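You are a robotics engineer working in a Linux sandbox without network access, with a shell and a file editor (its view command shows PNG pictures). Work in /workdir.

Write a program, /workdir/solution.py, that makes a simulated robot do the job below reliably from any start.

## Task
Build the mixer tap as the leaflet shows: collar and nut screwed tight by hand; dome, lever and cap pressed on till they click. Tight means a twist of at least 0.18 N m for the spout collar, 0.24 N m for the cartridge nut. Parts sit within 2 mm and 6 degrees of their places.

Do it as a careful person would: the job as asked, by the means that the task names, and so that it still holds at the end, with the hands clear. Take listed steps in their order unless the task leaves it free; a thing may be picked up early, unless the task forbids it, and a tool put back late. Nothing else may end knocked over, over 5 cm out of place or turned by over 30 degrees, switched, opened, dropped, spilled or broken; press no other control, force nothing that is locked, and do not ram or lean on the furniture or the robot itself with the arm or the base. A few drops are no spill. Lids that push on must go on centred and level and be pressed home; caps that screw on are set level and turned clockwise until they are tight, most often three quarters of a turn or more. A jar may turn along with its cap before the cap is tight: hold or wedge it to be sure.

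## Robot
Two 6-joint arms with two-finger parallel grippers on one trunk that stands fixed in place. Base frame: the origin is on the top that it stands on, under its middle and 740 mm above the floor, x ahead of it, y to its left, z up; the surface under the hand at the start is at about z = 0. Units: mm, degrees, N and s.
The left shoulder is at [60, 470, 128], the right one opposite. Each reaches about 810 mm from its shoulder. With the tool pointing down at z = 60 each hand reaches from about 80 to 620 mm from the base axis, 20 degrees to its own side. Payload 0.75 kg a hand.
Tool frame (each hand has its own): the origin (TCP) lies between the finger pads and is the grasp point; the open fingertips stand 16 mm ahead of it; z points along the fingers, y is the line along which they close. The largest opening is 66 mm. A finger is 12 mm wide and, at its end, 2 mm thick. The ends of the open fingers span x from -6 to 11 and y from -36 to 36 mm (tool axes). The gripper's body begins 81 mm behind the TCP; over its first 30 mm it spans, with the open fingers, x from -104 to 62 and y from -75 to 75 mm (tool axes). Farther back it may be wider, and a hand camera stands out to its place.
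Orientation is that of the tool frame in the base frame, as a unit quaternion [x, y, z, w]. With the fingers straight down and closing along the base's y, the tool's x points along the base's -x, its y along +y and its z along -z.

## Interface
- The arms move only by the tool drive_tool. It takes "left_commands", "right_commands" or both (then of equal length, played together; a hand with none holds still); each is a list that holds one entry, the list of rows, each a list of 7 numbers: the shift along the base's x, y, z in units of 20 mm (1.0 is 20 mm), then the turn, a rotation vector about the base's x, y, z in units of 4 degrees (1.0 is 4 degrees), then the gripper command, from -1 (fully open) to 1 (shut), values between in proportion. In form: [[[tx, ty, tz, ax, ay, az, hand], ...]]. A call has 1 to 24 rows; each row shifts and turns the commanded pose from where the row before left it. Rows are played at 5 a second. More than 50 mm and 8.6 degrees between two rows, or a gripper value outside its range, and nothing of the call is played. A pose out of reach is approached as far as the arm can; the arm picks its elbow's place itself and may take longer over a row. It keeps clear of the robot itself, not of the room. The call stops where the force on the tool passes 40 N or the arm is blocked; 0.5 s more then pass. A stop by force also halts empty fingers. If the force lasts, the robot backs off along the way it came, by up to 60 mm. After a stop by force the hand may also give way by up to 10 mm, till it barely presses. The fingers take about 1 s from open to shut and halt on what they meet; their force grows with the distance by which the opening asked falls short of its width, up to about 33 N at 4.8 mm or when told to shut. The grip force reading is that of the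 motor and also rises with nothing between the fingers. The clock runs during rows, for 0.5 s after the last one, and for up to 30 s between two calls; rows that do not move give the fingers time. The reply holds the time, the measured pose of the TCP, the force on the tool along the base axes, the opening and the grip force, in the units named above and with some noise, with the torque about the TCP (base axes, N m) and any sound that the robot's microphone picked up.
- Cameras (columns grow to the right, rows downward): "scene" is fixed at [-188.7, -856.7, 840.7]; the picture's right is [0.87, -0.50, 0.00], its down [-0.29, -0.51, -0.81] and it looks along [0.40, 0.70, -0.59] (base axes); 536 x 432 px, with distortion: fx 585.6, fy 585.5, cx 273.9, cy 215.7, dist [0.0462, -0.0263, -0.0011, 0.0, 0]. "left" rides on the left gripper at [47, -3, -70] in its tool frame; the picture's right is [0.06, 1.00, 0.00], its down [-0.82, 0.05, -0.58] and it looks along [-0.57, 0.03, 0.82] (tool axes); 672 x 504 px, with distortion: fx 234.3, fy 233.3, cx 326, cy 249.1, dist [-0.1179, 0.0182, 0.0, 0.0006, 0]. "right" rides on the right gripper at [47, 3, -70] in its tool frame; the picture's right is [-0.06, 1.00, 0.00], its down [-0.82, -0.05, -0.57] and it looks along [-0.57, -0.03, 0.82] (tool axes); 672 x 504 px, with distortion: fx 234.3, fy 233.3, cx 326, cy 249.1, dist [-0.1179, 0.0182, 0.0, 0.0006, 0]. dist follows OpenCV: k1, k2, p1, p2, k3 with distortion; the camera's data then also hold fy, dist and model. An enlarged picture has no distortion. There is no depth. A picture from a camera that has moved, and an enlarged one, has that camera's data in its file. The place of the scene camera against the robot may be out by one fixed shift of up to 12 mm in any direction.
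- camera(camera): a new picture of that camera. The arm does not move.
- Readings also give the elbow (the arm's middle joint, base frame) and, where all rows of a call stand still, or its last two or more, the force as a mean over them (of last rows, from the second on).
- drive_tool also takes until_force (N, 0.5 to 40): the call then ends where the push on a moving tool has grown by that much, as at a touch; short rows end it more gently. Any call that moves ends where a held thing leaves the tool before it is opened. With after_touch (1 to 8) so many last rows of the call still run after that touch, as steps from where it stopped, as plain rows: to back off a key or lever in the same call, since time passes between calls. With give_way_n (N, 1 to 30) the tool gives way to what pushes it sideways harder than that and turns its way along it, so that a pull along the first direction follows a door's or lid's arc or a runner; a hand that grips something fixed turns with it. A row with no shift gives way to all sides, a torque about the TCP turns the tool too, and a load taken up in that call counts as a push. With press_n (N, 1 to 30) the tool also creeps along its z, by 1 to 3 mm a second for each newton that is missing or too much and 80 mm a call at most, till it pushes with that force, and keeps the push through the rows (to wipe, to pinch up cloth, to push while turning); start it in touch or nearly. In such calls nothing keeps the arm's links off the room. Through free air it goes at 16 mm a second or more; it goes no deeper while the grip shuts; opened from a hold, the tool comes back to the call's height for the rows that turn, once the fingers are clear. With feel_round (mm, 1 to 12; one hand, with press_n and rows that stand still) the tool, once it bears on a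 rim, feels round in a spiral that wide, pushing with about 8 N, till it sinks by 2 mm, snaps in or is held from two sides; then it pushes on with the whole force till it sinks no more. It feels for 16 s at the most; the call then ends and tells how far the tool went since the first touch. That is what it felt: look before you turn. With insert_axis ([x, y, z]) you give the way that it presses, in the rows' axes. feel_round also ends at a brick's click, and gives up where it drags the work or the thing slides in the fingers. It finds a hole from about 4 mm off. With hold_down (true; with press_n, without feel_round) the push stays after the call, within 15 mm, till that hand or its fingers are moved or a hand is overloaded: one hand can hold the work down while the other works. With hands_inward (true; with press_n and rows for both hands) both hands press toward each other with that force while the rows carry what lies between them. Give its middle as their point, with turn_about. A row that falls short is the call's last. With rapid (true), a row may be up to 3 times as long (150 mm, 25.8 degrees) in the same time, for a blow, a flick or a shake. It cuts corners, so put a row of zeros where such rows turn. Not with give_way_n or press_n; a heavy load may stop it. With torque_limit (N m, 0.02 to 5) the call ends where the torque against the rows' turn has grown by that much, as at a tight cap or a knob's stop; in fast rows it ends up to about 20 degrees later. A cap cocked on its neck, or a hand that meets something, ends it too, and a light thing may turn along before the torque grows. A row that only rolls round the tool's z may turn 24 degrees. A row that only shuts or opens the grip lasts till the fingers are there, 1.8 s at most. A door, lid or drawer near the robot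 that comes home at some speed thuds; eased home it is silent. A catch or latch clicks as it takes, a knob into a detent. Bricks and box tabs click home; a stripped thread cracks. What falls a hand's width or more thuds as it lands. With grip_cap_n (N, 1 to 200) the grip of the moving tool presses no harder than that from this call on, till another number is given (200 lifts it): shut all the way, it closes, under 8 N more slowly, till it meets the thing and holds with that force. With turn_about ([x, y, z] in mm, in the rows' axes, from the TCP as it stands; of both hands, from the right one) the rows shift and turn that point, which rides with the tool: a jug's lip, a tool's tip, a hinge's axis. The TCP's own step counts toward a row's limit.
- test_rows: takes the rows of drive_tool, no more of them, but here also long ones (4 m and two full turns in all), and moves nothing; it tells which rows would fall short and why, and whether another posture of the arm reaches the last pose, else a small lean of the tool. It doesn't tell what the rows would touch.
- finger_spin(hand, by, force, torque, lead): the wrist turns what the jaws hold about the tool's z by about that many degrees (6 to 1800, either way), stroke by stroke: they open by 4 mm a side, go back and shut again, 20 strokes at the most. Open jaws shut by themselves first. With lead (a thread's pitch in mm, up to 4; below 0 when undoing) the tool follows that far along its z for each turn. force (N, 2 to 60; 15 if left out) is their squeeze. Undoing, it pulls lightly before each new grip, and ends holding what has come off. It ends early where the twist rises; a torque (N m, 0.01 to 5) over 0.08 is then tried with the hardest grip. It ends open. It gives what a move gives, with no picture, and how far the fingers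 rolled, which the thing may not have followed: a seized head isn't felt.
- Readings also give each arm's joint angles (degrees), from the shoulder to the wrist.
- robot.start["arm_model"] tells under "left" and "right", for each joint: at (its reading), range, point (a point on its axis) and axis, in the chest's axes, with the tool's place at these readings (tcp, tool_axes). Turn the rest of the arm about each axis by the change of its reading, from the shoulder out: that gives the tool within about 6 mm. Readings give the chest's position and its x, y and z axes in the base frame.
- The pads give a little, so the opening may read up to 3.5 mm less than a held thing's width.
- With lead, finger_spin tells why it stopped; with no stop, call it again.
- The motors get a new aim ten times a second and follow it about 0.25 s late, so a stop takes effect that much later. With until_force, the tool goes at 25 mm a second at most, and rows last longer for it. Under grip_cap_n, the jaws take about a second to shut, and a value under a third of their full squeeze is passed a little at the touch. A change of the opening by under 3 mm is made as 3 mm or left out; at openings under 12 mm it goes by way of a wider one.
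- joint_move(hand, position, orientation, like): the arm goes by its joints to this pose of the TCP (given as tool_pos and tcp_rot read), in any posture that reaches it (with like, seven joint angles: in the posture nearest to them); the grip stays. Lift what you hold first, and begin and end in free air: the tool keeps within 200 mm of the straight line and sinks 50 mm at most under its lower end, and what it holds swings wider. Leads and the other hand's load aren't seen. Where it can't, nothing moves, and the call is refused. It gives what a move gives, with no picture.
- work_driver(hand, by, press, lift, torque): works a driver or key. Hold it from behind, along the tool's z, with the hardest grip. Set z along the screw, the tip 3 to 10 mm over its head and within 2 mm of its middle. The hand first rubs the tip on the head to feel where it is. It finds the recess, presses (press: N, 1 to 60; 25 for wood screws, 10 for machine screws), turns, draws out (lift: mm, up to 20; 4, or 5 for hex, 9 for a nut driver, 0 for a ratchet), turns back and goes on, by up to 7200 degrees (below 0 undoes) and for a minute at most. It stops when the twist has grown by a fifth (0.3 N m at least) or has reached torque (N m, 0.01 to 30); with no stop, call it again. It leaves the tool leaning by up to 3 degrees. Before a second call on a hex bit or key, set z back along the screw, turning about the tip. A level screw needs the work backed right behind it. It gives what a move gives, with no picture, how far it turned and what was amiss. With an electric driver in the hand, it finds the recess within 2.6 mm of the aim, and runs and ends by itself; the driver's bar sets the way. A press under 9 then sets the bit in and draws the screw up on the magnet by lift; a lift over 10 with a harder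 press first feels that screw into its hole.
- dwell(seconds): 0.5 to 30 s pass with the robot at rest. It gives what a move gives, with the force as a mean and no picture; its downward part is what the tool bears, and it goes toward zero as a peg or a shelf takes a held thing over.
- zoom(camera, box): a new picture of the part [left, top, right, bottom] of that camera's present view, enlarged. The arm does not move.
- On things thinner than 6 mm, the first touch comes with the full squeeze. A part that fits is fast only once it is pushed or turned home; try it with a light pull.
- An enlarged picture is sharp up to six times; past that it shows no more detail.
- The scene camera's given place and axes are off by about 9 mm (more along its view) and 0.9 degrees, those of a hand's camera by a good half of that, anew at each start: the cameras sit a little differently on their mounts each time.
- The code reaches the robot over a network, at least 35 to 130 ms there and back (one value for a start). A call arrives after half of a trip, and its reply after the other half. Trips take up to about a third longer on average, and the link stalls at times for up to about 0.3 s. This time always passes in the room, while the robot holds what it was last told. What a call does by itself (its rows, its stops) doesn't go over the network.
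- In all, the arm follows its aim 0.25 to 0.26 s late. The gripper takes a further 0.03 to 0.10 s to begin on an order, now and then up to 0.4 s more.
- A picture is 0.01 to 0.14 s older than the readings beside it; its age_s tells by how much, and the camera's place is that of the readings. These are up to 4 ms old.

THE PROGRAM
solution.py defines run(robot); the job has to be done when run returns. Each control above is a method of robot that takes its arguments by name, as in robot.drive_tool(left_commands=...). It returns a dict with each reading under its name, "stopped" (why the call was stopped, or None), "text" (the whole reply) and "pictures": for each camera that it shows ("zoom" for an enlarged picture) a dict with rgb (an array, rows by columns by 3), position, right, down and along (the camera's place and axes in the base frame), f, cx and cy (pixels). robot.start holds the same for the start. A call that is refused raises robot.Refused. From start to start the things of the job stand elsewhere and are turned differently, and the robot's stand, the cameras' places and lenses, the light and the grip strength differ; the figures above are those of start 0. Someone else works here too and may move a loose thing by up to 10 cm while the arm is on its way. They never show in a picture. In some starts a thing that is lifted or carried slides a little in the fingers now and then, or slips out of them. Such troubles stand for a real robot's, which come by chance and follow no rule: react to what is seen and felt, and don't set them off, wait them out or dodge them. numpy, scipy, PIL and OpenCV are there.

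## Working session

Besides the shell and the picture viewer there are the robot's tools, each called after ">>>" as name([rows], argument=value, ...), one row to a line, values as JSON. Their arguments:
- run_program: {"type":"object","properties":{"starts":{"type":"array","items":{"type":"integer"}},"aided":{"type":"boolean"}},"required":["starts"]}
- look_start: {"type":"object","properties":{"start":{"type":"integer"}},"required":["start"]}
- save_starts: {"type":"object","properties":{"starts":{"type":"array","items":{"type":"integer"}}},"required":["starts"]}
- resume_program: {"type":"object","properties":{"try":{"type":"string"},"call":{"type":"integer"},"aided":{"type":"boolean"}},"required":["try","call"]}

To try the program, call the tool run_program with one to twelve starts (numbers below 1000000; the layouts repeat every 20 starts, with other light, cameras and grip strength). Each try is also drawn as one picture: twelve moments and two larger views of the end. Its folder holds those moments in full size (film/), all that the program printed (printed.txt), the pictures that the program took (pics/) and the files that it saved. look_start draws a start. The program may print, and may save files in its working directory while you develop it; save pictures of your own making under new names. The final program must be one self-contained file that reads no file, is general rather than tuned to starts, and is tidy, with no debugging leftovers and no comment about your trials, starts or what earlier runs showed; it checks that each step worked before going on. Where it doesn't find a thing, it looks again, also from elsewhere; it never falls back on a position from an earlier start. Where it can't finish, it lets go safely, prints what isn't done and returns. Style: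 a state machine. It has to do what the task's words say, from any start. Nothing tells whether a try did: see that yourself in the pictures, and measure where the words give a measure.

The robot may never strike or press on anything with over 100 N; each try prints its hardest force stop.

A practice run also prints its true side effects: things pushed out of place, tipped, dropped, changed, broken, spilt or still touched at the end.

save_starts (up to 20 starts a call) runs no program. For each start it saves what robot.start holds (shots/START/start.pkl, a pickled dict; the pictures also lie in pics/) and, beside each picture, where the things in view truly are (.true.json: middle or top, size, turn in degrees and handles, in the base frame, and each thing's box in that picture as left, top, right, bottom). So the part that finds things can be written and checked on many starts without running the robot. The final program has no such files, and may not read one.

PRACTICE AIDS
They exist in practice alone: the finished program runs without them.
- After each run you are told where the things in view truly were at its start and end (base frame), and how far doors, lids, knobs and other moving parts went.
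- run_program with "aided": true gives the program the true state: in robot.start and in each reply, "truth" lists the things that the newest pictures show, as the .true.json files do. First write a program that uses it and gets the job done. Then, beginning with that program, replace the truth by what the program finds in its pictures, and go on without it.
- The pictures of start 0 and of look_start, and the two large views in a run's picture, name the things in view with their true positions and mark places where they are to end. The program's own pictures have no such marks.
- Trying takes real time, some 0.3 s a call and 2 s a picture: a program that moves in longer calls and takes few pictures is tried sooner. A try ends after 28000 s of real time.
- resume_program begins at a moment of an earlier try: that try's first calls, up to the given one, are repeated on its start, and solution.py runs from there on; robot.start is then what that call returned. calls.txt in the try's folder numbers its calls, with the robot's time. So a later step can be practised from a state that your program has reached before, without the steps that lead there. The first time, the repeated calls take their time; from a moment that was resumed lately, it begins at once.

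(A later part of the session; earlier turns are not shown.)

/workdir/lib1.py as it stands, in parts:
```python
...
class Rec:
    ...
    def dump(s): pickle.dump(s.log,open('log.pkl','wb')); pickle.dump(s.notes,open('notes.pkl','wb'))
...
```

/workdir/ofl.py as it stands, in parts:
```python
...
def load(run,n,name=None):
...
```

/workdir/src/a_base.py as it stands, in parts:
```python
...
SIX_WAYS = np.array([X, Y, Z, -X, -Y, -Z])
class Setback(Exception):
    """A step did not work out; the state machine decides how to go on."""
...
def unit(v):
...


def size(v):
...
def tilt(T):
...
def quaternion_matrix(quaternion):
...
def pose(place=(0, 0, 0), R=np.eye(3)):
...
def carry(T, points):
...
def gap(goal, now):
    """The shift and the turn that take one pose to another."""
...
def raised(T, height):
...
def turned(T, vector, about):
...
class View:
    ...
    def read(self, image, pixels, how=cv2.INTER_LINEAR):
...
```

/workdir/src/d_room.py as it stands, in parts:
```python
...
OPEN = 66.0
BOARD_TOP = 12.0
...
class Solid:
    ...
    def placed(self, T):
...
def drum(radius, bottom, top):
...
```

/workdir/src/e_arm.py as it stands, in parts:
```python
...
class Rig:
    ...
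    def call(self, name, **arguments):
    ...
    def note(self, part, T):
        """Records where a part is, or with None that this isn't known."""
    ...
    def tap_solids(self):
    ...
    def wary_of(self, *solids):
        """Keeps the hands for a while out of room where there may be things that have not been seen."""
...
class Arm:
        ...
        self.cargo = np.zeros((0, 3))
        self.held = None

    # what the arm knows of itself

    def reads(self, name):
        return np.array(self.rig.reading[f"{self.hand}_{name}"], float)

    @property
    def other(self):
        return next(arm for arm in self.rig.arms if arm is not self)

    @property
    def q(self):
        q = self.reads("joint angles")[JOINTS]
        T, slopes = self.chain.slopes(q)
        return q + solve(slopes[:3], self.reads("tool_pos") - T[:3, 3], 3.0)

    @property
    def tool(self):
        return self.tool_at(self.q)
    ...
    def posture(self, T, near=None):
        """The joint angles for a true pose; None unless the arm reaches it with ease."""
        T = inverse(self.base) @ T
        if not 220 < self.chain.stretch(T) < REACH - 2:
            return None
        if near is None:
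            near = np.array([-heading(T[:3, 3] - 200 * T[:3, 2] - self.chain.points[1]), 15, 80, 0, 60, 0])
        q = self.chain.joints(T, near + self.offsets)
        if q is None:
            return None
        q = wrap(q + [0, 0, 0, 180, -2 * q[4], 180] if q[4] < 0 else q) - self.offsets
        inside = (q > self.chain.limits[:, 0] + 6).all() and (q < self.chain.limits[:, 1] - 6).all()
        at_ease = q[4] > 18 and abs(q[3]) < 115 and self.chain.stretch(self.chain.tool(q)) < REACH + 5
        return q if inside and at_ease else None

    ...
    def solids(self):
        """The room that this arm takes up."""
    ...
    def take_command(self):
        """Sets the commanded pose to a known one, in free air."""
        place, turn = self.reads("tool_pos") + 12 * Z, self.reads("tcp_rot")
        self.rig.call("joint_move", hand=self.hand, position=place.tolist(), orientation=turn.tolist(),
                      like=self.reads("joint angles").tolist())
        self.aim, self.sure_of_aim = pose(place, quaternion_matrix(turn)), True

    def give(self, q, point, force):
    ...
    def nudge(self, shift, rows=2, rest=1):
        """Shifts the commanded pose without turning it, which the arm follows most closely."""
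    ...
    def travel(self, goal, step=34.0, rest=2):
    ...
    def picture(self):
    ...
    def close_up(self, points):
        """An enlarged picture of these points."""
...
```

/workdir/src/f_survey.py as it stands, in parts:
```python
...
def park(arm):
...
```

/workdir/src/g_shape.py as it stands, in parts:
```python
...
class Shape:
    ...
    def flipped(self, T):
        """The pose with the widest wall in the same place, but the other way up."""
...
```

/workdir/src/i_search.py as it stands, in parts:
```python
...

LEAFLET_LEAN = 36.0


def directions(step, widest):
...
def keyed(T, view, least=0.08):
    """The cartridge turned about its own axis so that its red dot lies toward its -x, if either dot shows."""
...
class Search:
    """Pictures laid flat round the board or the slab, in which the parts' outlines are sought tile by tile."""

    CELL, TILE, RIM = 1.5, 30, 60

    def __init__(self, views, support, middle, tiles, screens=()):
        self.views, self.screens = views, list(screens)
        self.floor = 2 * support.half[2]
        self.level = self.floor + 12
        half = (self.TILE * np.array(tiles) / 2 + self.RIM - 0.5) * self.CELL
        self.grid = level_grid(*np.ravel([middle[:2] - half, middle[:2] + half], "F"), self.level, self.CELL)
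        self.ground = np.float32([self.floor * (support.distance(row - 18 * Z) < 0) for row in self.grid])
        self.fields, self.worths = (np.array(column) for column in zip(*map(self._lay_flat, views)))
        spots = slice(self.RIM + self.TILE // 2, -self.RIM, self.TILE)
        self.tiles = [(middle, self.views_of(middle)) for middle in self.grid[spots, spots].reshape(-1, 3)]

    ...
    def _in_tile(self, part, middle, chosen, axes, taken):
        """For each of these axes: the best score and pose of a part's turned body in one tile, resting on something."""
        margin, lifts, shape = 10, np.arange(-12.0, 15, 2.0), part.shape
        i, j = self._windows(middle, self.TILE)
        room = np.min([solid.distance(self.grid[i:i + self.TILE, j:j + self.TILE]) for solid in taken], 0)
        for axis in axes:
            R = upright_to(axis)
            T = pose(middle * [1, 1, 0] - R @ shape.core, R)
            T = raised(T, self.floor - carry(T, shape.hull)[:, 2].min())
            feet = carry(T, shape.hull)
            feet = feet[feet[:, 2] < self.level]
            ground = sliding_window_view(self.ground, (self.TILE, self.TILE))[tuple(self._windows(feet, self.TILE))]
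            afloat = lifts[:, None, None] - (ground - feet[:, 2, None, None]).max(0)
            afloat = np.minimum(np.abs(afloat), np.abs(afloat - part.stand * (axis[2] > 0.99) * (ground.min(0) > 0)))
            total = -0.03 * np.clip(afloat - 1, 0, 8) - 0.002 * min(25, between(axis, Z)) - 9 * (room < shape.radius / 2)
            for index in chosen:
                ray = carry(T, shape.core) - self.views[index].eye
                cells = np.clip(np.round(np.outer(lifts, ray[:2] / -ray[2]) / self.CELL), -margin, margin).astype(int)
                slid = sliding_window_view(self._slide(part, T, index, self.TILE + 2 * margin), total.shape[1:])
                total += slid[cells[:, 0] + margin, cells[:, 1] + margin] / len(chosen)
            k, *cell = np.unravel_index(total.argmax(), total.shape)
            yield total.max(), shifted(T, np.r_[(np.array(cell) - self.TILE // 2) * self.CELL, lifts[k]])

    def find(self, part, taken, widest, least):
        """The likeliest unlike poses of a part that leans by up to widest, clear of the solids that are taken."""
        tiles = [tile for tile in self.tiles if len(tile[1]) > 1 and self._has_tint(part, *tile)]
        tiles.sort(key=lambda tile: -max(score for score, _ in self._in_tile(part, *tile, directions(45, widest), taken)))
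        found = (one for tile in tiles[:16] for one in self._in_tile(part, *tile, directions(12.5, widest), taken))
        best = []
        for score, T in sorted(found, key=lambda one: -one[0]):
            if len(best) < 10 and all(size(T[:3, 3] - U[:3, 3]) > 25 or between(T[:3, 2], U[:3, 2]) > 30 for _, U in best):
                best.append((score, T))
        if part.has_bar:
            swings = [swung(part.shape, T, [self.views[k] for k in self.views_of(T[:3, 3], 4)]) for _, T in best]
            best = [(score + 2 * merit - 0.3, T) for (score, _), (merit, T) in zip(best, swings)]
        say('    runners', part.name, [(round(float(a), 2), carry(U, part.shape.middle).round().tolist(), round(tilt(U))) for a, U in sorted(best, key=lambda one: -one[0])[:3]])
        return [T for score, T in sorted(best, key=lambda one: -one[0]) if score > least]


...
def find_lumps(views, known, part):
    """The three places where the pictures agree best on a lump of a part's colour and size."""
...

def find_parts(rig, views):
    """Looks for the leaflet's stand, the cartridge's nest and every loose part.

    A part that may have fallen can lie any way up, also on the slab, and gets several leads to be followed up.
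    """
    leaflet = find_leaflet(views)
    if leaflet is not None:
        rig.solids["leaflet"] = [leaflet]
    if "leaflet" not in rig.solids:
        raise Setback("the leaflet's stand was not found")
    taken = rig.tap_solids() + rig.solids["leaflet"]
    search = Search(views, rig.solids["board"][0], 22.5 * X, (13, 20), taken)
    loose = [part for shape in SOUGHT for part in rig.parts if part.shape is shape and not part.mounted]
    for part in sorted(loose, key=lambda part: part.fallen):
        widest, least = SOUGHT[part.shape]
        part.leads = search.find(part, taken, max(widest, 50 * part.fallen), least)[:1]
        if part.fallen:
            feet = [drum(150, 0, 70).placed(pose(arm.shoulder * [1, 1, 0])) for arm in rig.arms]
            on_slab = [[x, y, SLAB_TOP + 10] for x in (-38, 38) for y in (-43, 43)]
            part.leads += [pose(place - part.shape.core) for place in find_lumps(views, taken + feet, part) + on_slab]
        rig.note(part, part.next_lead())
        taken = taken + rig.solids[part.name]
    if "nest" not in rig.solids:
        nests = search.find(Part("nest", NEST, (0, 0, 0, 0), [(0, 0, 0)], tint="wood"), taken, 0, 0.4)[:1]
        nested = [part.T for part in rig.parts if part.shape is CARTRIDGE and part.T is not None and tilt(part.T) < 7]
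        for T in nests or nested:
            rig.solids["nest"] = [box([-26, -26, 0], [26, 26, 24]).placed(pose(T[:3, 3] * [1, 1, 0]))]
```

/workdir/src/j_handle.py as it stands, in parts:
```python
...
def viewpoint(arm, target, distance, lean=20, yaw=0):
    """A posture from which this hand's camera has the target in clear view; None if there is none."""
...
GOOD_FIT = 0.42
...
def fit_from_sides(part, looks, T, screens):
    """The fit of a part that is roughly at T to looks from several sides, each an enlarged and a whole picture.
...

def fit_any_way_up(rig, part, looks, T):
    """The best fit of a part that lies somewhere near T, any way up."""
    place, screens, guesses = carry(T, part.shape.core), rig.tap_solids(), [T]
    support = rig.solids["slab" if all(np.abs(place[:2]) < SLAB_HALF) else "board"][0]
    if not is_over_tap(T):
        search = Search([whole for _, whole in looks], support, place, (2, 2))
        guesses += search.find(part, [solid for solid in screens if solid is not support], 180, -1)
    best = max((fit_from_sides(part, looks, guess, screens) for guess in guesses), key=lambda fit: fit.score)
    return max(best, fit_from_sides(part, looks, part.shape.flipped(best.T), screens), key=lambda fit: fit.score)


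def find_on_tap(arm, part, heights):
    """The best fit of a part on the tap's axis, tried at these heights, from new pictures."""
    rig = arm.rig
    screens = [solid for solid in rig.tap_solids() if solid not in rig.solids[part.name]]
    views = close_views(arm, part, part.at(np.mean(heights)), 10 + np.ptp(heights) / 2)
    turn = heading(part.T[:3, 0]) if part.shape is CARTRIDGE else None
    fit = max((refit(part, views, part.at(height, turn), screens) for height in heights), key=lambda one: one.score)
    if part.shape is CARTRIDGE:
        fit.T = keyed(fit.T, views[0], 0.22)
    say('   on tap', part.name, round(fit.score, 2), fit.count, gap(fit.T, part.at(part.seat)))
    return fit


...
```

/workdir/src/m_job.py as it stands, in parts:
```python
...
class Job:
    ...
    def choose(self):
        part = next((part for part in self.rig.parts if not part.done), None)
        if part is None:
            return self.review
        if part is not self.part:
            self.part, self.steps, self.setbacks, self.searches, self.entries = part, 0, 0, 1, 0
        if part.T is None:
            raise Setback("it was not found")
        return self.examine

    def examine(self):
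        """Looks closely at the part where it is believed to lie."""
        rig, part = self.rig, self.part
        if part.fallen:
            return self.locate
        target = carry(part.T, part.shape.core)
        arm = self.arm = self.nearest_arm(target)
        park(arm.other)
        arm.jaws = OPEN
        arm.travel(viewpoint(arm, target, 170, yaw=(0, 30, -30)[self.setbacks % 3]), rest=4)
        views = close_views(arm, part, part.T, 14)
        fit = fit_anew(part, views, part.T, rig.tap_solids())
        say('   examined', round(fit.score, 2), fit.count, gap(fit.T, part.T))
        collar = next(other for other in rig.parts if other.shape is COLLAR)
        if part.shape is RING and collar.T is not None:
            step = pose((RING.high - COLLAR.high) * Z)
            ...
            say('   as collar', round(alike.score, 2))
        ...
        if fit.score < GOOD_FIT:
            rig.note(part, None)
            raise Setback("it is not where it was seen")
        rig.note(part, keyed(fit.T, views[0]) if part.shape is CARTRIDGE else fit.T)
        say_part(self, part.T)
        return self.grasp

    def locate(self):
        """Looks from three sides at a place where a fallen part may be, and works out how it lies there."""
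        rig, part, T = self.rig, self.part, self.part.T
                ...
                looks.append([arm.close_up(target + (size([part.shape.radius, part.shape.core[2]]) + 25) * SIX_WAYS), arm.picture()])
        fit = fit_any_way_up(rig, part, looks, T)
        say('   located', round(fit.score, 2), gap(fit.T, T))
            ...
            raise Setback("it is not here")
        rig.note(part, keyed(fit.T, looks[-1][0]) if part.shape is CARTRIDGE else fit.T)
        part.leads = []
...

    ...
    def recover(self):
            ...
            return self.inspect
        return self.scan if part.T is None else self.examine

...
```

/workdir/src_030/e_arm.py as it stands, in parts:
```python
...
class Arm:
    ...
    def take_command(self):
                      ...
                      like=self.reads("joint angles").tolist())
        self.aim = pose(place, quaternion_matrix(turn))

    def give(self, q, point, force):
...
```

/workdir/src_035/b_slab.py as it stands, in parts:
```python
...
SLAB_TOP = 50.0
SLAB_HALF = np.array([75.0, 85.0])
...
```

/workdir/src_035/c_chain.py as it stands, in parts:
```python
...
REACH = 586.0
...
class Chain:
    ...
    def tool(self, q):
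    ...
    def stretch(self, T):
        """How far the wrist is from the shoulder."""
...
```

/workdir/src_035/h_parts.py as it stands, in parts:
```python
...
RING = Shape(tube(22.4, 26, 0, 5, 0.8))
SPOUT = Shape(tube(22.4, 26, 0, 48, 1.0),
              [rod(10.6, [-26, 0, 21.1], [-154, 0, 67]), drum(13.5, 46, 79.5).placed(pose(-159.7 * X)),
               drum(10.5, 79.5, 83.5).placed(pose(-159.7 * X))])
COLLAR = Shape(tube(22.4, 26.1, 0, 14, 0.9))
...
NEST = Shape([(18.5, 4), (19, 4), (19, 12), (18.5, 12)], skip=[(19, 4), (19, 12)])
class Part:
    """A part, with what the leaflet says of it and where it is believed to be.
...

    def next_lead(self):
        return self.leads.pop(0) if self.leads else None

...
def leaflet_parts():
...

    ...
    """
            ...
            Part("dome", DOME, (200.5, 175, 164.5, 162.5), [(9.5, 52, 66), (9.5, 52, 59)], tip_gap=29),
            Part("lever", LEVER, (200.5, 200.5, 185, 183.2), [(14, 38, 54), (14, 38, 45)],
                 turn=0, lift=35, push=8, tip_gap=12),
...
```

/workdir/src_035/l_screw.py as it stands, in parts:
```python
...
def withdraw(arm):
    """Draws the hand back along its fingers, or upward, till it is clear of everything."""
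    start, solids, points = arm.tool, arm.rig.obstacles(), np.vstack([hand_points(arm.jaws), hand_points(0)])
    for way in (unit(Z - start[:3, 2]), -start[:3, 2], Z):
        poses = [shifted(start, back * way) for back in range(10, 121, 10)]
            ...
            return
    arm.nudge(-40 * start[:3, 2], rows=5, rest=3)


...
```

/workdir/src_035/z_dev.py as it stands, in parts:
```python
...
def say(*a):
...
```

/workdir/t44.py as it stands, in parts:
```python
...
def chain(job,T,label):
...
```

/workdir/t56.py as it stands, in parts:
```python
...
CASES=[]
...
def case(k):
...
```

View /workdir/v/m.png

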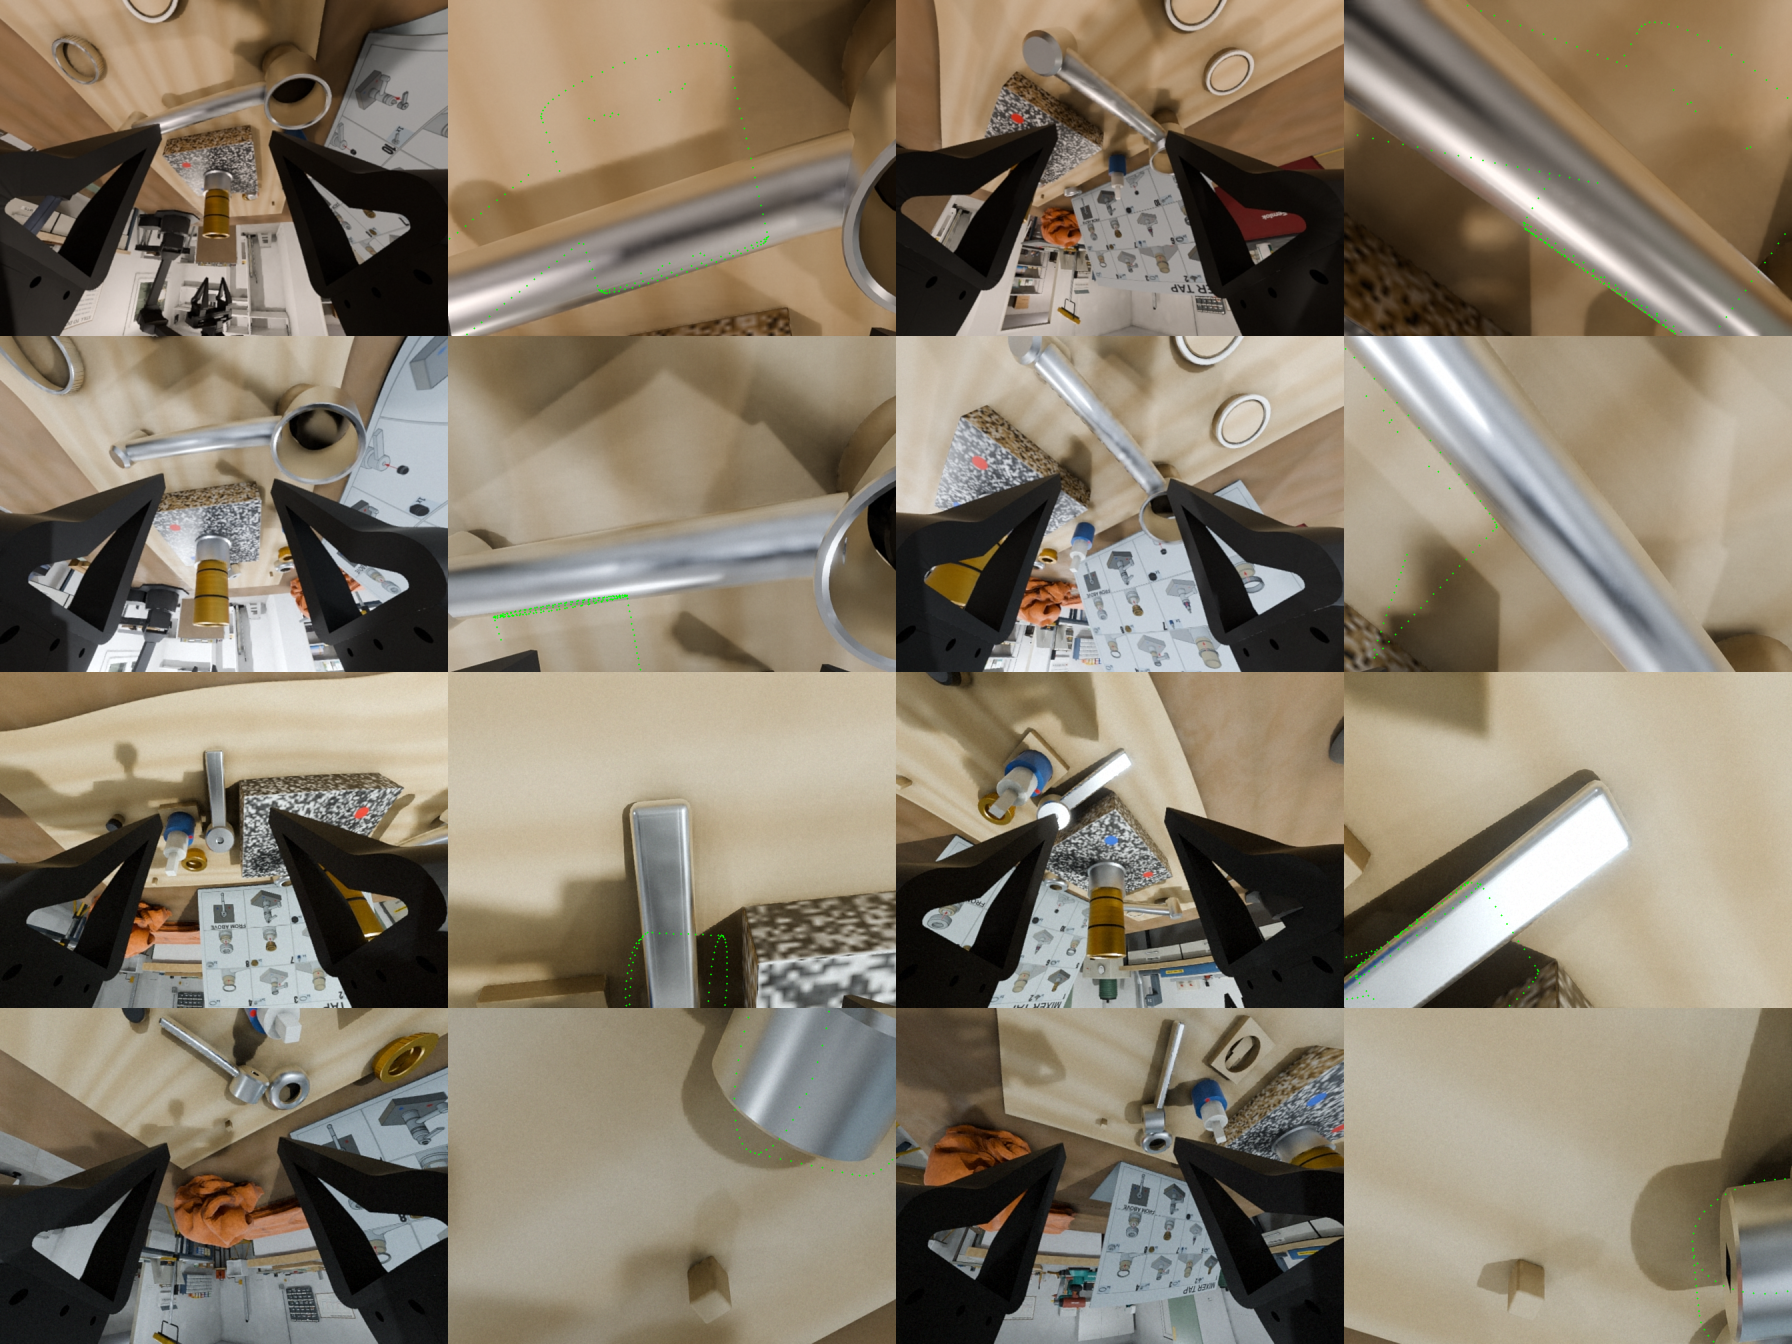

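```bash
cd /workdir; pkill -f t56.py; cat > t58.py <<'EOF'
"""stage 1 of locate: Search on the whole pictures"""
import sys; ks=sys.argv[1:]; sys.argv=['','0']; __name__='x'; exec(open('t56.py').read()); say=lambda *a:None
for k in eval(ks[0]):
    if k>=len(CASES): break
    run,n,name,c,ti,yaw=CASES[k]; job,part,looks=case(k); t0=time.process_time(); rig=job.rig; place=carry(part.T,part.shape.core)
    if len(ks)>1 and not part.has_bar: continue
    G=seek(rig,part,[w for _,w in looks],place); pickle.dump(G,open(f'/tmp/seek{k}.pkl','wb'))
    mid=lambda T:carry(T,part.shape.middle)
    print(k,run[-3:],name[:6],ti,' | '.join(f'{s:.2f} e{size(mid(T)-c):.0f} t{tilt(T):.0f}' for s,T in G[:5]),round(time.process_time()-t0),'s',flush=True)
EOF
cat > /tmp/edit4.py <<'EOF'
p='/workdir/src/i_search.py'; s=open(p).read()
s=s.replace('''    CELL, TILE, RIM = 1.5, 30, 60

    def __init__(self, views, support, middle, tiles, screens=()):
        self.views, self.screens = views, list(screens)
''','''    CELL, TILE, RIM = 1.5, 30, 60

    def __init__(self, views, support, middle, tiles, screens=(), highest=14):
        self.views, self.screens, self.lifts = views, list(screens), np.arange(-12.0, highest + 1, 2.0)
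''')
s=s.replace("margin, lifts, shape = 10, np.arange(-12.0, 15, 2.0), part.shape","lifts, margin, shape = self.lifts, int(self.lifts[-1] / 2) + 3, part.shape")
s=s.replace('''    def find(self, part, taken, widest, least):
        """The likeliest unlike poses of a part that leans by up to widest, clear of the solids that are taken."""''','''    def find(self, part, taken, widest, most):
        """The likeliest unlike poses, with their scores, of a part that leans by up to widest.

        It is clear of the solids that are taken; no more than most tiles are gone through finely.
        """''')
s=s.replace("for tile in tiles[:16] for one","for tile in tiles[:most] for one")
s=s.replace("        return [T for score, T in sorted(best, key=lambda one: -one[0]) if score > least]","        return sorted(best, key=lambda one: -one[0])")
s=s.replace("part.leads = search.find(part, taken, max(widest, 50 * part.fallen), least)[:1]","part.leads = [T for score, T in search.find(part, taken, max(widest, 50 * part.fallen), 16)[:1] if score > least]")
s=s.replace('''        nests = search.find(Part("nest", NEST, (0, 0, 0, 0), [(0, 0, 0)], tint="wood"), taken, 0, 0.4)[:1]
''','''        nest = Part("nest", NEST, (0, 0, 0, 0), [(0, 0, 0)], tint="wood")
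        nests = [T for score, T in search.find(nest, taken, 0, 16)[:1] if score > 0.4]
''')
s=s.replace('''def find_parts(rig, views):''','''def seek(rig, part, views, place):
    """The likeliest poses, with their scores, of a part that lies any way up with some of it near a place."""
    support = rig.solids["slab" if all(np.abs(place[:2]) < SLAB_HALF) else "board"][0]
    others = [solid for other in rig.parts if other is not part for solid in rig.solids.get(other.name, [])]
    taken = [solid for solid in rig.tap_solids() + rig.solids["leaflet"] + others if solid is not support]
    tiles = 2 + int(part.has_bar * part.shape.reach / 32)
    search = Search(views, support, place, (tiles, tiles), highest=14 + 20 * (part.shape is SPOUT))
    return search.find(part, taken, 90 if part.shape in (RING, COLLAR) else 180, 6)


def find_parts(rig, views):''')
open(p,'w').write(s)
EOF
python /tmp/edit4.py;  export OMP_NUM_THREADS=1 OPENBLAS_NUM_THREADS=1; (timeout 1500 python t58.py "range(1,40,2)" > /tmp/a.txt 2>&1 &) ; timeout 560 python t58.py "range(0,40,2)" > /tmp/b.txt 2>&1 ; sleep 10; cat /tmp/a.txt /tmp/b.txt | sort -n
```

```text
0 220 lever 22.0 0.98 e2 t25 | 0.55 e72 t162 | 0.54 e14 t50 | 0.48 e19 t50 | 0.46 e69 t25 19 s
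1 221 lever 159.0 0.47 e2 t162 | 0.44 e17 t13 | 0.31 e18 t112 | 0.31 e15 t125 | 0.25 e42 t125 20 s
2 221 nut 0.0 0.63 e1 t0 | 0.42 e2 t175 | 0.32 e9 t150 | 0.32 e9 t150 | 0.27 e9 t38 10 s
3 221 dome 0.0 0.79 e2 t0 | 0.46 e15 t50 | 0.46 e15 t125 | 0.45 e17 t50 | 0.41 e18 t50 11 s
4 221 spout 29.0 0.19 e15 t0 | 0.08 e20 t125 | 0.05 e44 t100 | 0.05 e100 t13 | 0.03 e58 t50 27 s
5 222 lever 173.0 0.68 e16 t13 | 0.63 e3 t175 | 0.60 e8 t50 | 0.60 e16 t50 | 0.42 e27 t87 19 s
6 222 collar 180.0 0.90 e2 t0 | 0.47 e15 t38 | 0.46 e14 t38 | 0.41 e15 t38 | 0.41 e21 t63 5 s
7 222 spout 76.0 0.30 e1 t75 | 0.22 e104 t100 | 0.15 e138 t125 | 0.12 e125 t50 | 0.11 e191 t125 24 s
8 223 lever 90.0 0.59 e10 t87 | 0.48 e8 t13 | 0.48 e7 t25 | 0.34 e56 t100 | 0.34 e40 t75 16 s
9 223 cap 45.0 0.73 e5 t0 | 0.69 e5 t50 | 0.66 e5 t38 | 0.62 e6 t38 | 0.59 e6 t38 9 s
10 223 spout 10.0 -0.03 e74 t125 | -0.04 e199 t75 | -0.05 e182 t63 | -0.05 e135 t125 | -0.06 e130 t63 24 s
11 224 lever 22.0 0.53 e3 t25 | 0.36 e11 t162 | 0.32 e13 t50 | 0.28 e30 t125 | 0.26 e31 t63 15 s
12 224 lower  0.0 0.96 e2 t0 | 0.67 e3 t38 | 0.59 e3 t38 | 0.56 e4 t38 | 0.46 e10 t63 5 s
13 224 cap 0.0 0.84 e2 t0 | 0.59 e6 t38 | 0.56 e8 t38 | 0.51 e8 t38 | 0.50 e4 t50 10 s
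14 224 spout 10.0 0.20 e23 t75 | 0.09 e151 t50 | 0.07 e200 t125 | 0.02 e115 t50 | -0.01 e92 t13 21 s
15 226 cap 90.0 0.61 e3 t13 | 0.49 e3 t25 | 0.47 e1 t50 | 0.47 e2 t25 | 0.47 e1 t87 9 s
16 226 cartri 90.0 0.26 e2 t87 | 0.15 e30 t112 | 0.15 e34 t13 | 0.15 e39 t38 | 0.13 e25 t137 5 s
17 226 spout 12.0 0.15 e18 t75 | 0.11 e203 t125 | 0.02 e126 t50 | 0.02 e30 t13 | 0.01 e213 t63 23 s
18 229 lever 90.0 0.34 e101 t162 | 0.25 e40 t125 | 0.22 e113 t100 | 0.22 e6 t0 | 0.19 e82 t87 17 s
19 229 spout 9.0 0.07 e51 t50 | 0.02 e81 t75 | 0.01 e55 t13 | -0.01 e110 t100 | -0.01 e210 t112 24 s
20 232 lever 22.0 0.63 e5 t13 | 0.47 e4 t150 | 0.35 e22 t125 | 0.35 e16 t50 | 0.35 e18 t162 16 s
21 232 dome 0.0 0.80 e1 t0 | 0.53 e17 t50 | 0.49 e17 t50 | 0.48 e14 t125 | 0.47 e14 t125 9 s
22 232 collar 23.0 0.78 e3 t13 | 0.46 e12 t25 | 0.40 e7 t38 | 0.32 e14 t25 | 0.30 e13 t50 5 s
23 232 spout 90.0 0.49 e7 t87 | 0.18 e51 t63 | 0.10 e62 t63 | 0.06 e57 t87 | 0.04 e103 t112 24 s
24 234 lever 22.0 0.74 e5 t13 | 0.45 e20 t125 | 0.39 e30 t63 | 0.32 e58 t125 | 0.30 e37 t125 17 s
25 234 cap 180.0 0.77 e2 t0 | 0.65 e2 t38 | 0.64 e5 t38 | 0.60 e3 t38 | 0.60 e1 t38 10 s
26 234 dome 0.0 0.84 e1 t0 | 0.55 e9 t150 | 0.52 e17 t50 | 0.51 e18 t50 | 0.50 e14 t38 10 s
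27 234 spout 90.0 0.28 e22 t87 | 0.20 e23 t0 | 0.14 e123 t75 | 0.13 e71 t112 | 0.10 e48 t63 25 s
28 236 lever 173.0 0.77 e3 t125 | 0.71 e23 t13 | 0.63 e15 t50 | 0.47 e28 t125 | 0.47 e32 t87 16 s
29 236 lower  22.0 0.91 e5 t13 | 0.55 e6 t38 | 0.54 e4 t38 | 0.52 e13 t50 | 0.50 e4 t25 5 s
30 236 cap 41.0 0.80 e4 t0 | 0.77 e3 t38 | 0.75 e1 t38 | 0.67 e2 t63 | 0.65 e2 t38 10 s
```

```bash
cd /workdir; cat /tmp/a.txt /tmp/b.txt | sort -n | tail -n +32; python - <<'EOF'
import pickle,glob,re
log=pickle.load(open('runs/036_start220/log.pkl','rb'))
for i in range(120,len(log)):
    n,kw,r=log[i]; print(i,n,{k:r.get(k) for k in ('right_tool_pos','right_tcp_rot','right_joint angles','right_contact_force','stopped')})
EOF
tail -12 runs/036_start220/calls.txt | cut -c1-250; grep -l "joint_move was refused" runs/*/log.txt; grep -c joint_move runs/03[1-6]*/calls.txt | awk -F: '{s+=$2} END {print s, NR}'; cat src/c_chain.py | head -30
```

```text
31 236 spout 31.0 0.12 e141 t125 | 0.03 e134 t150 | 0.01 e52 t125 | 0.01 e110 t87 | 0.00 e75 t50 26 s
120 drive_tool {'right_tool_pos': [491.5, -209.8, 42.0], 'right_tcp_rot': [0.823, -0.512, -0.229, -0.097], 'right_joint angles': [20.5, 39.8, 0.0, 70.3, 28.3, 79.1, -103.5], 'right_contact_force': [2.1, -0.5, 5.5], 'stopped': None}
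121 drive_tool {'right_tool_pos': [490.7, -209.5, 59.5], 'right_tcp_rot': [0.822, -0.511, -0.232, -0.094], 'right_joint angles': [20.5, 38.9, 0.0, 68.6, 28.1, 82.0, -102.2], 'right_contact_force': [2.2, 0.8, -2.7], 'stopped': None}
122 zoom {'right_tool_pos': None, 'right_tcp_rot': None, 'right_joint angles': None, 'right_contact_force': None, 'stopped': None}
123 drive_tool {'right_tool_pos': [474.6, -219.2, 246.3], 'right_tcp_rot': [0.829, -0.502, -0.23, -0.089], 'right_joint angles': [20.3, 33.2, 0.0, 42.3, 29.3, 111.0, -88.3], 'right_contact_force': [3.5, 2.0, 1.3], 'stopped': None}
124 drive_tool {'right_tool_pos': [474.6, -219.2, 247.7], 'right_tcp_rot': [0.829, -0.502, -0.23, -0.089], 'right_joint angles': [20.3, 33.2, 0.0, 42.0, 29.3, 111.2, -88.1], 'right_contact_force': [-2.3, -0.7, -2.9], 'stopped': None}
125 drive_tool {'right_tool_pos': [475.1, -218.7, 247.0], 'right_tcp_rot': [0.829, -0.502, -0.23, -0.09], 'right_joint angles': [20.3, 33.2, 0.0, 42.2, 29.3, 110.9, -88.2], 'right_contact_force': [-0.1, 0.0, -1.7], 'stopped': None}
126 dwell {'right_tool_pos': [475.0, -218.6, 247.4], 'right_tcp_rot': [0.829, -0.502, -0.229, -0.091], 'right_joint angles': [20.3, 33.2, 0.0, 42.1, 29.3, 110.9, -88.2], 'right_contact_force': [0.3, 0.0, -0.5], 'stopped': None}
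127 drive_tool {'right_tool_pos': [481.0, -231.3, 288.7], 'right_tcp_rot': [0.832, -0.497, -0.226, -0.096], 'right_joint angles': [18.7, 43.6, 0.0, 14.0, 34.2, 126.2, -79.9], 'right_contact_force': [-2.5, -0.2, 0.6], 'stopped': None}
116 299.2 s drive_tool
117 300.4 s drive_tool
118 301.6 s drive_tool
119 302.8 s drive_tool
120 304.2 s drive_tool
121 306.8 s drive_tool
122 306.9 s zoom
123 311.7 s drive_tool
124 314.3 s drive_tool
125 316.1 s drive_tool
126 318.6 s dwell
127 321.0 s drive_tool
runs/036_start220/log.txt
205 59


# ---------------------------------------------------------------- kinematics

JOINTS = [0, 1, 3, 4, 5, 6]
REACH = 586.0


def camera_pose(picture):
    return pose(picture["position"], squared_up(np.c_[picture["right"], picture["down"], picture["along"]]))


class Chain:
    """An arm's kinematics, as its motors read them."""

    def __init__(self, start, hand):
        model, chest = start["arm_model"][hand], np.array(start["chest position"])
        self.zero = np.array(model["at"])[JOINTS]
        self.limits = np.array(model["range"])[JOINTS]
        self.points = np.array(model["point"])[JOINTS] + chest
        self.axes = unit(np.array(model["axis"])[JOINTS])
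        self.home = pose(model["tcp"] + chest, squared_up(np.transpose(model["tool_axes"])))

    def frames(self, q):
        """The tool's pose, and a point on each joint's axis with that axis."""
        R, t = np.eye(3), np.zeros(3)
        points, axes = np.empty((6, 3)), np.empty((6, 3))
        for k, vector in enumerate(self.axes * (q - self.zero)[:, None]):
            points[k], axes[k] = R @ self.points[k] + t, R @ self.axes[k]
            R = R @ rot(vector)
```

```bash
cd /workdir; grep -B16 -m1 "skipped lever" runs/036_start226/log.txt | cut -c1-200; for r in 222 223 229; do echo == $r; grep -B4 "skipped" runs/036_start$r/log.txt | cut -c1-170; done
```

```text
    runners spout [(0.7, [47.0, 169.0, 54.0], 0), (0.12, [14.0, 198.0, 54.0], 0), (0.1, [150.0, 230.0, 54.0], 0)]
    runners lower slide ring [(0.93, [100.0, 271.0, 27.0], 0), (0.89, [10.0, 271.0, 27.0], 0), (0.74, [-172.0, 233.0, 15.0], 0)]
    runners upper slide ring [(0.89, [10.0, 271.0, 27.0], 0), (0.74, [-172.0, 233.0, 15.0], 0), (0.54, [61.0, -176.0, 27.0], 0)]
    runners dome [(0.73, [62.0, -176.0, 22.0], 0), (0.41, [128.0, -262.0, 22.0], 0), (0.39, [-167.0, 236.0, 27.0], 13)]
    runners collar [(0.69, [-170.0, 233.0, 17.0], 25), (0.56, [-172.0, 233.0, 24.0], 13), (0.44, [-173.0, 235.0, 27.0], 25)]
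    runners lever [(0.69, [78.0, -260.0, 33.0], 0), (0.05, [-241.0, 407.0, 23.0], 13), (0.05, [-240.0, -375.0, 25.0], 25)]
    runners nest [(0.19, [142.0, -383.0, 16.0], 0), (0.18, [-142.0, 196.0, 16.0], 0), (0.18, [173.0, -50.0, 16.0], 0)]
STATE examine lever left call 53 t 133.3 real 694
   examined 0.58 398 [ 1.    0.09  0.27  0.46 -2.64  0.98]
   part [ 120.25 -260.16   12.27] tilt 2.7 yaw 1.0 truth d [-0.8  1.   1.1] tilt 2 yaw 0.0 open 66.0
   plan right yaw 25 lean 33 pad [ 0. -0. 14.]
   refit lever 0.6 349 [ 0.04  0.23 -0.14  0.05 -0.22 -0.19]
        miss [ -0.78   0.41 -10.01] side 0.7
        miss [-0.08  0.71 -3.25] side 0.68
        miss [ 0.16  0.64 -0.57] side 0.52
   at part [ 0.21  0.69 -0.55 -0.23  0.21  0.09] [-0.1 -0.6  1.4]
skipped lever the right arm can't reach along its way
== 222
   part [ 157.79 -180.73   11.47] tilt 1.7 yaw -0.0 truth d [-0.   0.6  0.5] tilt 0 yaw -70.0 open 66.0
   plan right yaw 60 lean 24 pad [ 0.  -0.   9.5]
   refit dome 0.13 110 [-0.34 -1.19 -0.78 -0.4   0.93 -0.  ]
   anew 0.19 110 [-4.28  3.85 -0.13 -0.28 22.32 -2.53]
skipped dome it no longer lies as it did
== 223
CASE cap [ -26. -150.   24.] 45 -104.0
STATE examine nut right call 141 t 351.3 real 1535
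   examined 0.67 218 [ 1.56 -0.34 -0.06  0.56 -0.94 -0.03]
   part [  50.31 -160.09   11.94] tilt 1.1 yaw -0.0 truth d [-0.1  0.2  0.1] tilt 0 yaw 0.0 open 65.5
skipped nut no hand can take it as it lies
== 229
STATE locate lever right call 99 t 252.9 real 1156
CASE lever [  39. -222.   27.] 90 -148.0
STATE examine dome right call 110 t 278.0 real 1253
   examined 0.29 108 [  5.04   4.11   0.28   5.14 -22.67  -1.3 ]
skipped dome it is not where it was seen
--
   part [149.02 -52.07  11.72] tilt 1.0 yaw -0.0 truth d [0.1 0.2 0.3] tilt 0 yaw 55.0 open 65.5
   plan right yaw 34 lean 26 pad [ 0.  0. 19.]
   refit nut 0.26 215 [-0.24 -1.72  0.19 -1.93  1.68 -0.01]
   anew 0.28 189 [  3.45  -7.61   5.99 -30.95  -2.49  -0.21]
skipped nut it no longer lies as it did
```

```bash
cd /workdir; cat > /tmp/t.py <<'EOF'
exec(open('ofl.py').read())
run='036_start226'; job,st=load(run,53,'examine'); log=pickle.load(open(f'runs/{run}/log.pkl','rb')); arm=job.rig.arms[1]
for i in range(58,72):
    n,kw,r=log[i]
    if 'right_tool_pos' in r:
        job.rig.reading=r; print(i,n,r['right_joint angles'],r['right_opening'],r['stopped'],arm.chain.stretch(arm.chain.tool(arm.q)).round() if hasattr(arm.chain.stretch(arm.chain.tool(arm.q)),'round') else round(arm.chain.stretch(arm.chain.tool(arm.q))),[arm.posture(raised(arm.tool,h),arm.q) is not None for h in (0,5,15,35)])
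EOF
python /tmp/t.py; sed -n 30,63p src/c_chain.py
```

```text
58 drive_tool [24.3, 11.6, 0.0, 113.5, 0.4, 23.5, -2.9] 54.0 None 380 [True, True, True, True]
61 drive_tool [23.4, 11.8, 0.0, 113.4, 1.7, 23.8, -4.9] 54.0 None 380 [True, True, True, True]
62 drive_tool [23.8, 12.4, 0.0, 113.8, 1.2, 22.2, -4.0] 54.0 None 379 [True, True, True, True]
63 drive_tool [24.0, 14.1, 0.0, 114.9, 0.8, 19.4, -3.5] 54.0 None 374 [True, True, True, True]
64 drive_tool [24.0, 14.8, 0.0, 115.3, 0.8, 18.3, -3.5] 54.0 None 372 [True, True, True, True]
65 drive_tool [24.0, 15.1, 0.0, 115.6, 0.8, 17.7, -3.5] 54.0 None 371 [False, True, True, True]
66 drive_tool [24.1, 15.2, 0.0, 115.7, 0.8, 17.3, -3.2] 37.3 None 371 [False, True, True, True]
67 drive_tool [24.1, 15.2, 0.0, 115.7, 0.7, 17.2, -3.3] 66.0 None 371 [False, True, True, True]
68 drive_tool [37.1, -15.7, 0.0, 128.5, 0.3, 48.2, -1.6] 66.0 None 315 [True, True, True, True]
70 drive_tool [50.1, 0.7, 0.0, 127.1, -31.6, 48.2, 86.2] 35.0 None 322 [True, True, True, True]
            R = R @ rot(vector)
            t = points[k] - R @ self.points[k]
        return pose(t, R) @ self.home, points, axes

    def tool(self, q):
        return self.frames(q)[0]

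    def slopes(self, q, point=np.zeros(3)):
        """The tool's pose, and how a degree of each joint shifts a point of the tool and turns it."""
        T, points, axes = self.frames(q)
        return T, np.vstack([np.radians(np.cross(axes, carry(T, point) - points)).T, axes.T])

    def joints(self, goal, near):
        """The joint angles for a pose, found from nearby ones; None if there are none."""
        q = np.array(near, float)
        for _ in range(30):
            T, slopes = self.slopes(q)
            miss = gap(goal, T)
            if size(miss) < 1e-3:
                return q
            step = solve(slopes, miss, 0.01)
            q += step * min(1.0, 25 / np.abs(step).max())
        return None

    def stretch(self, T):
        """How far the wrist is from the shoulder."""
        return size(T[:3, 3] - size(self.home[:3, 3] - self.points[4]) * T[:3, 2] - self.points[1])

    def weight(self, q):
        """The torque that the arm's own weight puts on each joint."""
        T, points, axes = self.frames(q)
        middles = (points[1] + points[2]) / 2, (points[2] + points[4]) / 2, T[:3, 3] - 120 * T[:3, 2]
        return sum((np.cross(middle - points, -newtons * Z) * axes).sum(1) * (np.arange(6) < carried) / 1000
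                   for middle, newtons, carried in zip(middles, (5.0, 5.0, 5.0), (2, 3, 6)))
```

```bash
cd /workdir; cat > /tmp/edit5.py <<'EOF'
def sub(f,a,b):
    p='/workdir/src/'+f; s=open(p).read(); assert s.count(a)==1,(f,a,s.count(a)); open(p,'w').write(s.replace(a,b))
def span(f,a,b,new):
    p='/workdir/src/'+f; s=open(p).read(); i=s.index(a); j=s.index(b,i); open(p,'w').write(s[:i]+new+s[j:])
EOF
cp /tmp/edit5.py ed.py; cat >> /tmp/edit5.py <<'EOF'
sub('i_search.py','''screens=(), highest=14):
        self.views, self.screens, self.lifts = views, list(screens), np.arange(-12.0, highest + 1, 2.0)''','''screens=()):
        self.views, self.screens = views, list(screens)''')
sub('i_search.py',"lifts, margin, shape = self.lifts, int(self.lifts[-1] / 2) + 3, part.shape","margin, lifts, shape = 10, np.arange(-12.0, 15, 2.0), part.shape")
sub('i_search.py',"9 * (room < shape.radius / 2)","9 * (room < 0.4 * shape.radius)")
sub('i_search.py','Pictures laid flat round the board or the slab, in','Pictures laid flat just over a support, in')
span('i_search.py','def seek(','def find_parts','''def seek(rig, part, views, T):
    """The likeliest poses, with their scores, of a part that lies any way up, about as high as at T and near there."""
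    place, floor = carry(T, part.shape.core), carry(T, part.shape.hull)[:, 2].min()
    support = rig.solids["board"][0] if floor < 30 else drum(50, 0, floor).placed(pose(place * [1, 1, 0]))
    others = [solid for other in rig.parts if other is not part and other.T is not None for solid in other.solids()]
    search = Search(views, support, place, [2 + int(part.has_bar * part.shape.reach / 32)] * 2)
    return search.find(part, rig.tap_solids() + rig.solids["leaflet"] + others, 90 if part.is_symmetric else 180, 6)


def fall_leads(rig, part, views, taken):
    """Places to look for a fallen part: on its peg, where lumps are seen, and on the slab."""
    feet = [drum(150, 0, 70).placed(pose(arm.shoulder * [1, 1, 0])) for arm in rig.arms]
    places = [[*peg.T[:2, 3], PEG_TOP] for peg in rig.solids.get("spout's holder", []) if part.shape is SPOUT]
    places += [[x, y, BOARD_TOP] for x, y, _ in find_lumps(views, taken + feet, part)]
    places += [[x, y, SLAB_TOP] for x in (-38, 38) for y in (-43, 43)]
    return [pose(place - part.shape.low * Z) for place in places]


''')
span('i_search.py','''        if part.fallen:
            feet''','        rig.note(part, part.next_lead())','''        if part.fallen:
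            part.leads += fall_leads(rig, part, views, taken)
''')
sub('i_search.py','LEAFLET_LEAN = 36.0\n','LEAFLET_LEAN = 36.0\nPEG_TOP = 46.0      # where the spout lodges when it falls back on its peg\n')
sub('h_parts.py','''    def next_lead''','''    @property
    def is_symmetric(self):
        return self.shape in (RING, COLLAR)

    def next_lead''')
sub('h_parts.py',"[(14, 38, 54), (14, 38, 45)]","[(14, 38, 54), (14, 38, 45), (6, 38, 46)]")
span('j_handle.py','def fit_any_way_up','def find_on_tap','''def fit_any_way_up(part, looks, guesses, screens):
    """The best fit to looks from several sides, from these rough poses or the best of them turned over."""
    best = max((fit_from_sides(part, looks, guess, screens) for guess in guesses), key=lambda fit: fit.score)
    if part.is_symmetric:
        return best
    return max(best, fit_from_sides(part, looks, part.shape.flipped(best.T), screens), key=lambda fit: fit.score)


''')
span('m_job.py','        fit = fit_any_way_up(rig','        rig.note(part, keyed(fit.T, looks','''        found = seek(rig, part, [whole for _, whole in looks], T)
        near = [U for _, U in found if size(carry(U, part.shape.core) - target) < 25]
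        fit = fit_any_way_up(part, looks, [T] + near[:7], rig.tap_solids())
        say('   located', round(fit.score, 2), gap(fit.T, T), [(round(a, 2), carry(U, part.shape.core).round()) for a, U in found[:2]])
        if fit.score < GOOD_FIT + 0.02:
            for score, U in found[:1]:
                if score > 0.2 and size(carry(U, part.shape.core) - target) > 15:
                    part.leads[:0] = [part.T] * (part.T is not None)
                    rig.note(part, U)
            raise Setback("it is not here")
''')
sub('e_arm.py','''        if near is None:
            near =''','''        slack = 0 if near is None else 7
        if near is None:
            near =''')
sub('e_arm.py',"at_ease = q[4] > 18 and abs(q[3]) < 115 and","at_ease = q[4] > 18 - slack and abs(q[3]) < 115 + slack and")
span('e_arm.py','        place, turn = self.reads("tool_pos") + 12 * Z','        self.rig.call("joint_move"','''        inward = unit(self.chain.points[1] - self.reads("tool_pos")) * [1, 1, 0]
        overreach = max(0, self.chain.stretch(self.chain.tool(self.q)) - REACH + 20)
        place, turn = self.reads("tool_pos") + 12 * Z + overreach * inward, self.reads("tcp_rot")
        self.sure_of_aim = True
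''')
sub('e_arm.py',"        self.aim, self.sure_of_aim = pose(place, quaternion_matrix(turn)), True\n","        self.aim = pose(place, quaternion_matrix(turn))\n")
sub('l_screw.py','''    for way in (unit(Z - start[:3, 2]), -start[:3, 2], Z):''','''    homeward = unit(unit(arm.shoulder - start[:3, 3]) + 0.4 * Z)
    for way in (unit(Z - start[:3, 2]), -start[:3, 2], Z, homeward):''')
sub('l_screw.py',"    arm.nudge(-40 * start[:3, 2], rows=5, rest=3)","    arm.nudge(25 * (homeward - start[:3, 2]), rows=5, rest=3)")
sub('l_screw.py','"""Draws the hand back along its fingers, or upward, till','"""Draws the hand back along its fingers, upward or toward its shoulder, till')
EOF
python /tmp/edit5.py; grep -n "sure_of_aim" src/*.py; sed -n '/def locate/,/# fetching/p' src/m_job.py
```

```text
src/e_arm.py:82:        self.aim, self.sure_of_aim = None, False
src/e_arm.py:171:        self.sure_of_aim = True
src/e_arm.py:194:                self.aim, self.sure_of_aim = self.chain.tool(self.command(self.q)), False
src/e_arm.py:283:        if not self.sure_of_aim:
    def locate(self):
        """Looks from three sides at a place where a fallen part may be, and works out how it lies there."""
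        rig, part, T = self.rig, self.part, self.part.T
        target, looks = carry(T, part.shape.core), []
        arm = self.arm = self.nearest_arm(target)
        rig.note(part, part.next_lead())
        with rig.wary_of(drum(part.shape.reach + 20, 0, target[2] + min(60, part.shape.reach)).placed(pose(target * [1, 1, 0]))):
            park(arm.other)
            arm.jaws = OPEN
            for yaw in (-60, 60, 0):
                arm.travel(viewpoint(arm, target, 170, yaw=yaw), rest=4)
                looks.append([arm.close_up(target + (size([part.shape.radius, part.shape.core[2]]) + 25) * SIX_WAYS), arm.picture()])
        found = seek(rig, part, [whole for _, whole in looks], T)
        near = [U for _, U in found if size(carry(U, part.shape.core) - target) < 25]
        fit = fit_any_way_up(part, looks, [T] + near[:7], rig.tap_solids())
        say('   located', round(fit.score, 2), gap(fit.T, T), [(round(a, 2), carry(U, part.shape.core).round()) for a, U in found[:2]])
        if fit.score < GOOD_FIT + 0.02:
            for score, U in found[:1]:
                if score > 0.2 and size(carry(U, part.shape.core) - target) > 15:
                    part.leads[:0] = [part.T] * (part.T is not None)
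                    rig.note(part, U)
            raise Setback("it is not here")
        rig.note(part, keyed(fit.T, looks[-1][0]) if part.shape is CARTRIDGE else fit.T)
        part.leads = []
        say_part(self, part.T)
        return self.grasp

    # fetching
```

```bash
cd /workdir; cat ed.py > /tmp/e.py; cat >> /tmp/e.py <<'EOF'
sub('m_job.py','''        rig.note(part, part.next_lead())
        with rig.wary_of(drum(part.shape.reach + 20, 0, target[2] + min(60, part.shape.reach)).placed(pose(target * [1, 1, 0]))):
            park(arm.other)
            arm.jaws = OPEN
            for yaw in (-60, 60, 0):
                arm.travel(viewpoint(arm, target, 170, yaw=yaw), rest=4)
                looks.append([arm.close_up(target + (size([part.shape.radius, part.shape.core[2]]) + 25) * SIX_WAYS), arm.picture()])
''','''        rig.note(part, None)
        with rig.wary_of(drum(shape.reach + 20, -target[2], min(60, shape.reach)).placed(pose(target))):
            park(arm.other)
            arm.jaws = OPEN
            for yaw in (-60, 60, 0):
                arm.travel(viewpoint(arm, target, 170, yaw=yaw), rest=4)
                looks.append([arm.close_up(target + (shape.turned.reach + 25) * SIX_WAYS), arm.picture()])
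''')
sub('m_job.py','''        rig, part, T = self.rig, self.part, self.part.T
        target, looks = carry(T, part.shape.core), []''','''        rig, part, shape, T = self.rig, self.part, self.part.shape, self.part.T
        target, looks = carry(T, shape.core), []''')
sub('m_job.py',"near = [U for _, U in found if size(carry(U, part.shape.core) - target) < 25]","near = [U for _, U in found if size(carry(U, shape.core) - target) < 25]")
sub('m_job.py','''            for score, U in found[:1]:
                if score > 0.2 and size(carry(U, part.shape.core) - target) > 15:
                    part.leads[:0] = [part.T] * (part.T is not None)
                    rig.note(part, U)
''','''            part.leads[:0] = [U for score, U in found[:1] if score > 0.2 and size(carry(U, shape.core) - target) > 15]
''')
sub('m_job.py','''        return self.scan if part.T is None else self.examine''','''        if part.T is None:
            rig.note(part, part.next_lead())
        return self.scan if part.T is None else self.examine''')
sub('e_arm.py',"self.aim, self.sure_of_aim = None, False","self.aim, self.sure_of_aim = self.chain.tool(self.q), False")
EOF
python /tmp/e.py; cat > /tmp/t.py <<'EOF'
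import sys; sys.argv=['','0']; __name__='x'; exec(open('t56.py').read())
rows=[]
for k in (6,22):
    job,part,looks=case(k); rows.append(np.hstack([l[0].rgb[60:440,100:570,::-1] for l in looks]))
cv2.imwrite('v/m.png',np.vstack(rows))
EOF
python /tmp/t.py
```

```text
(no output)
```

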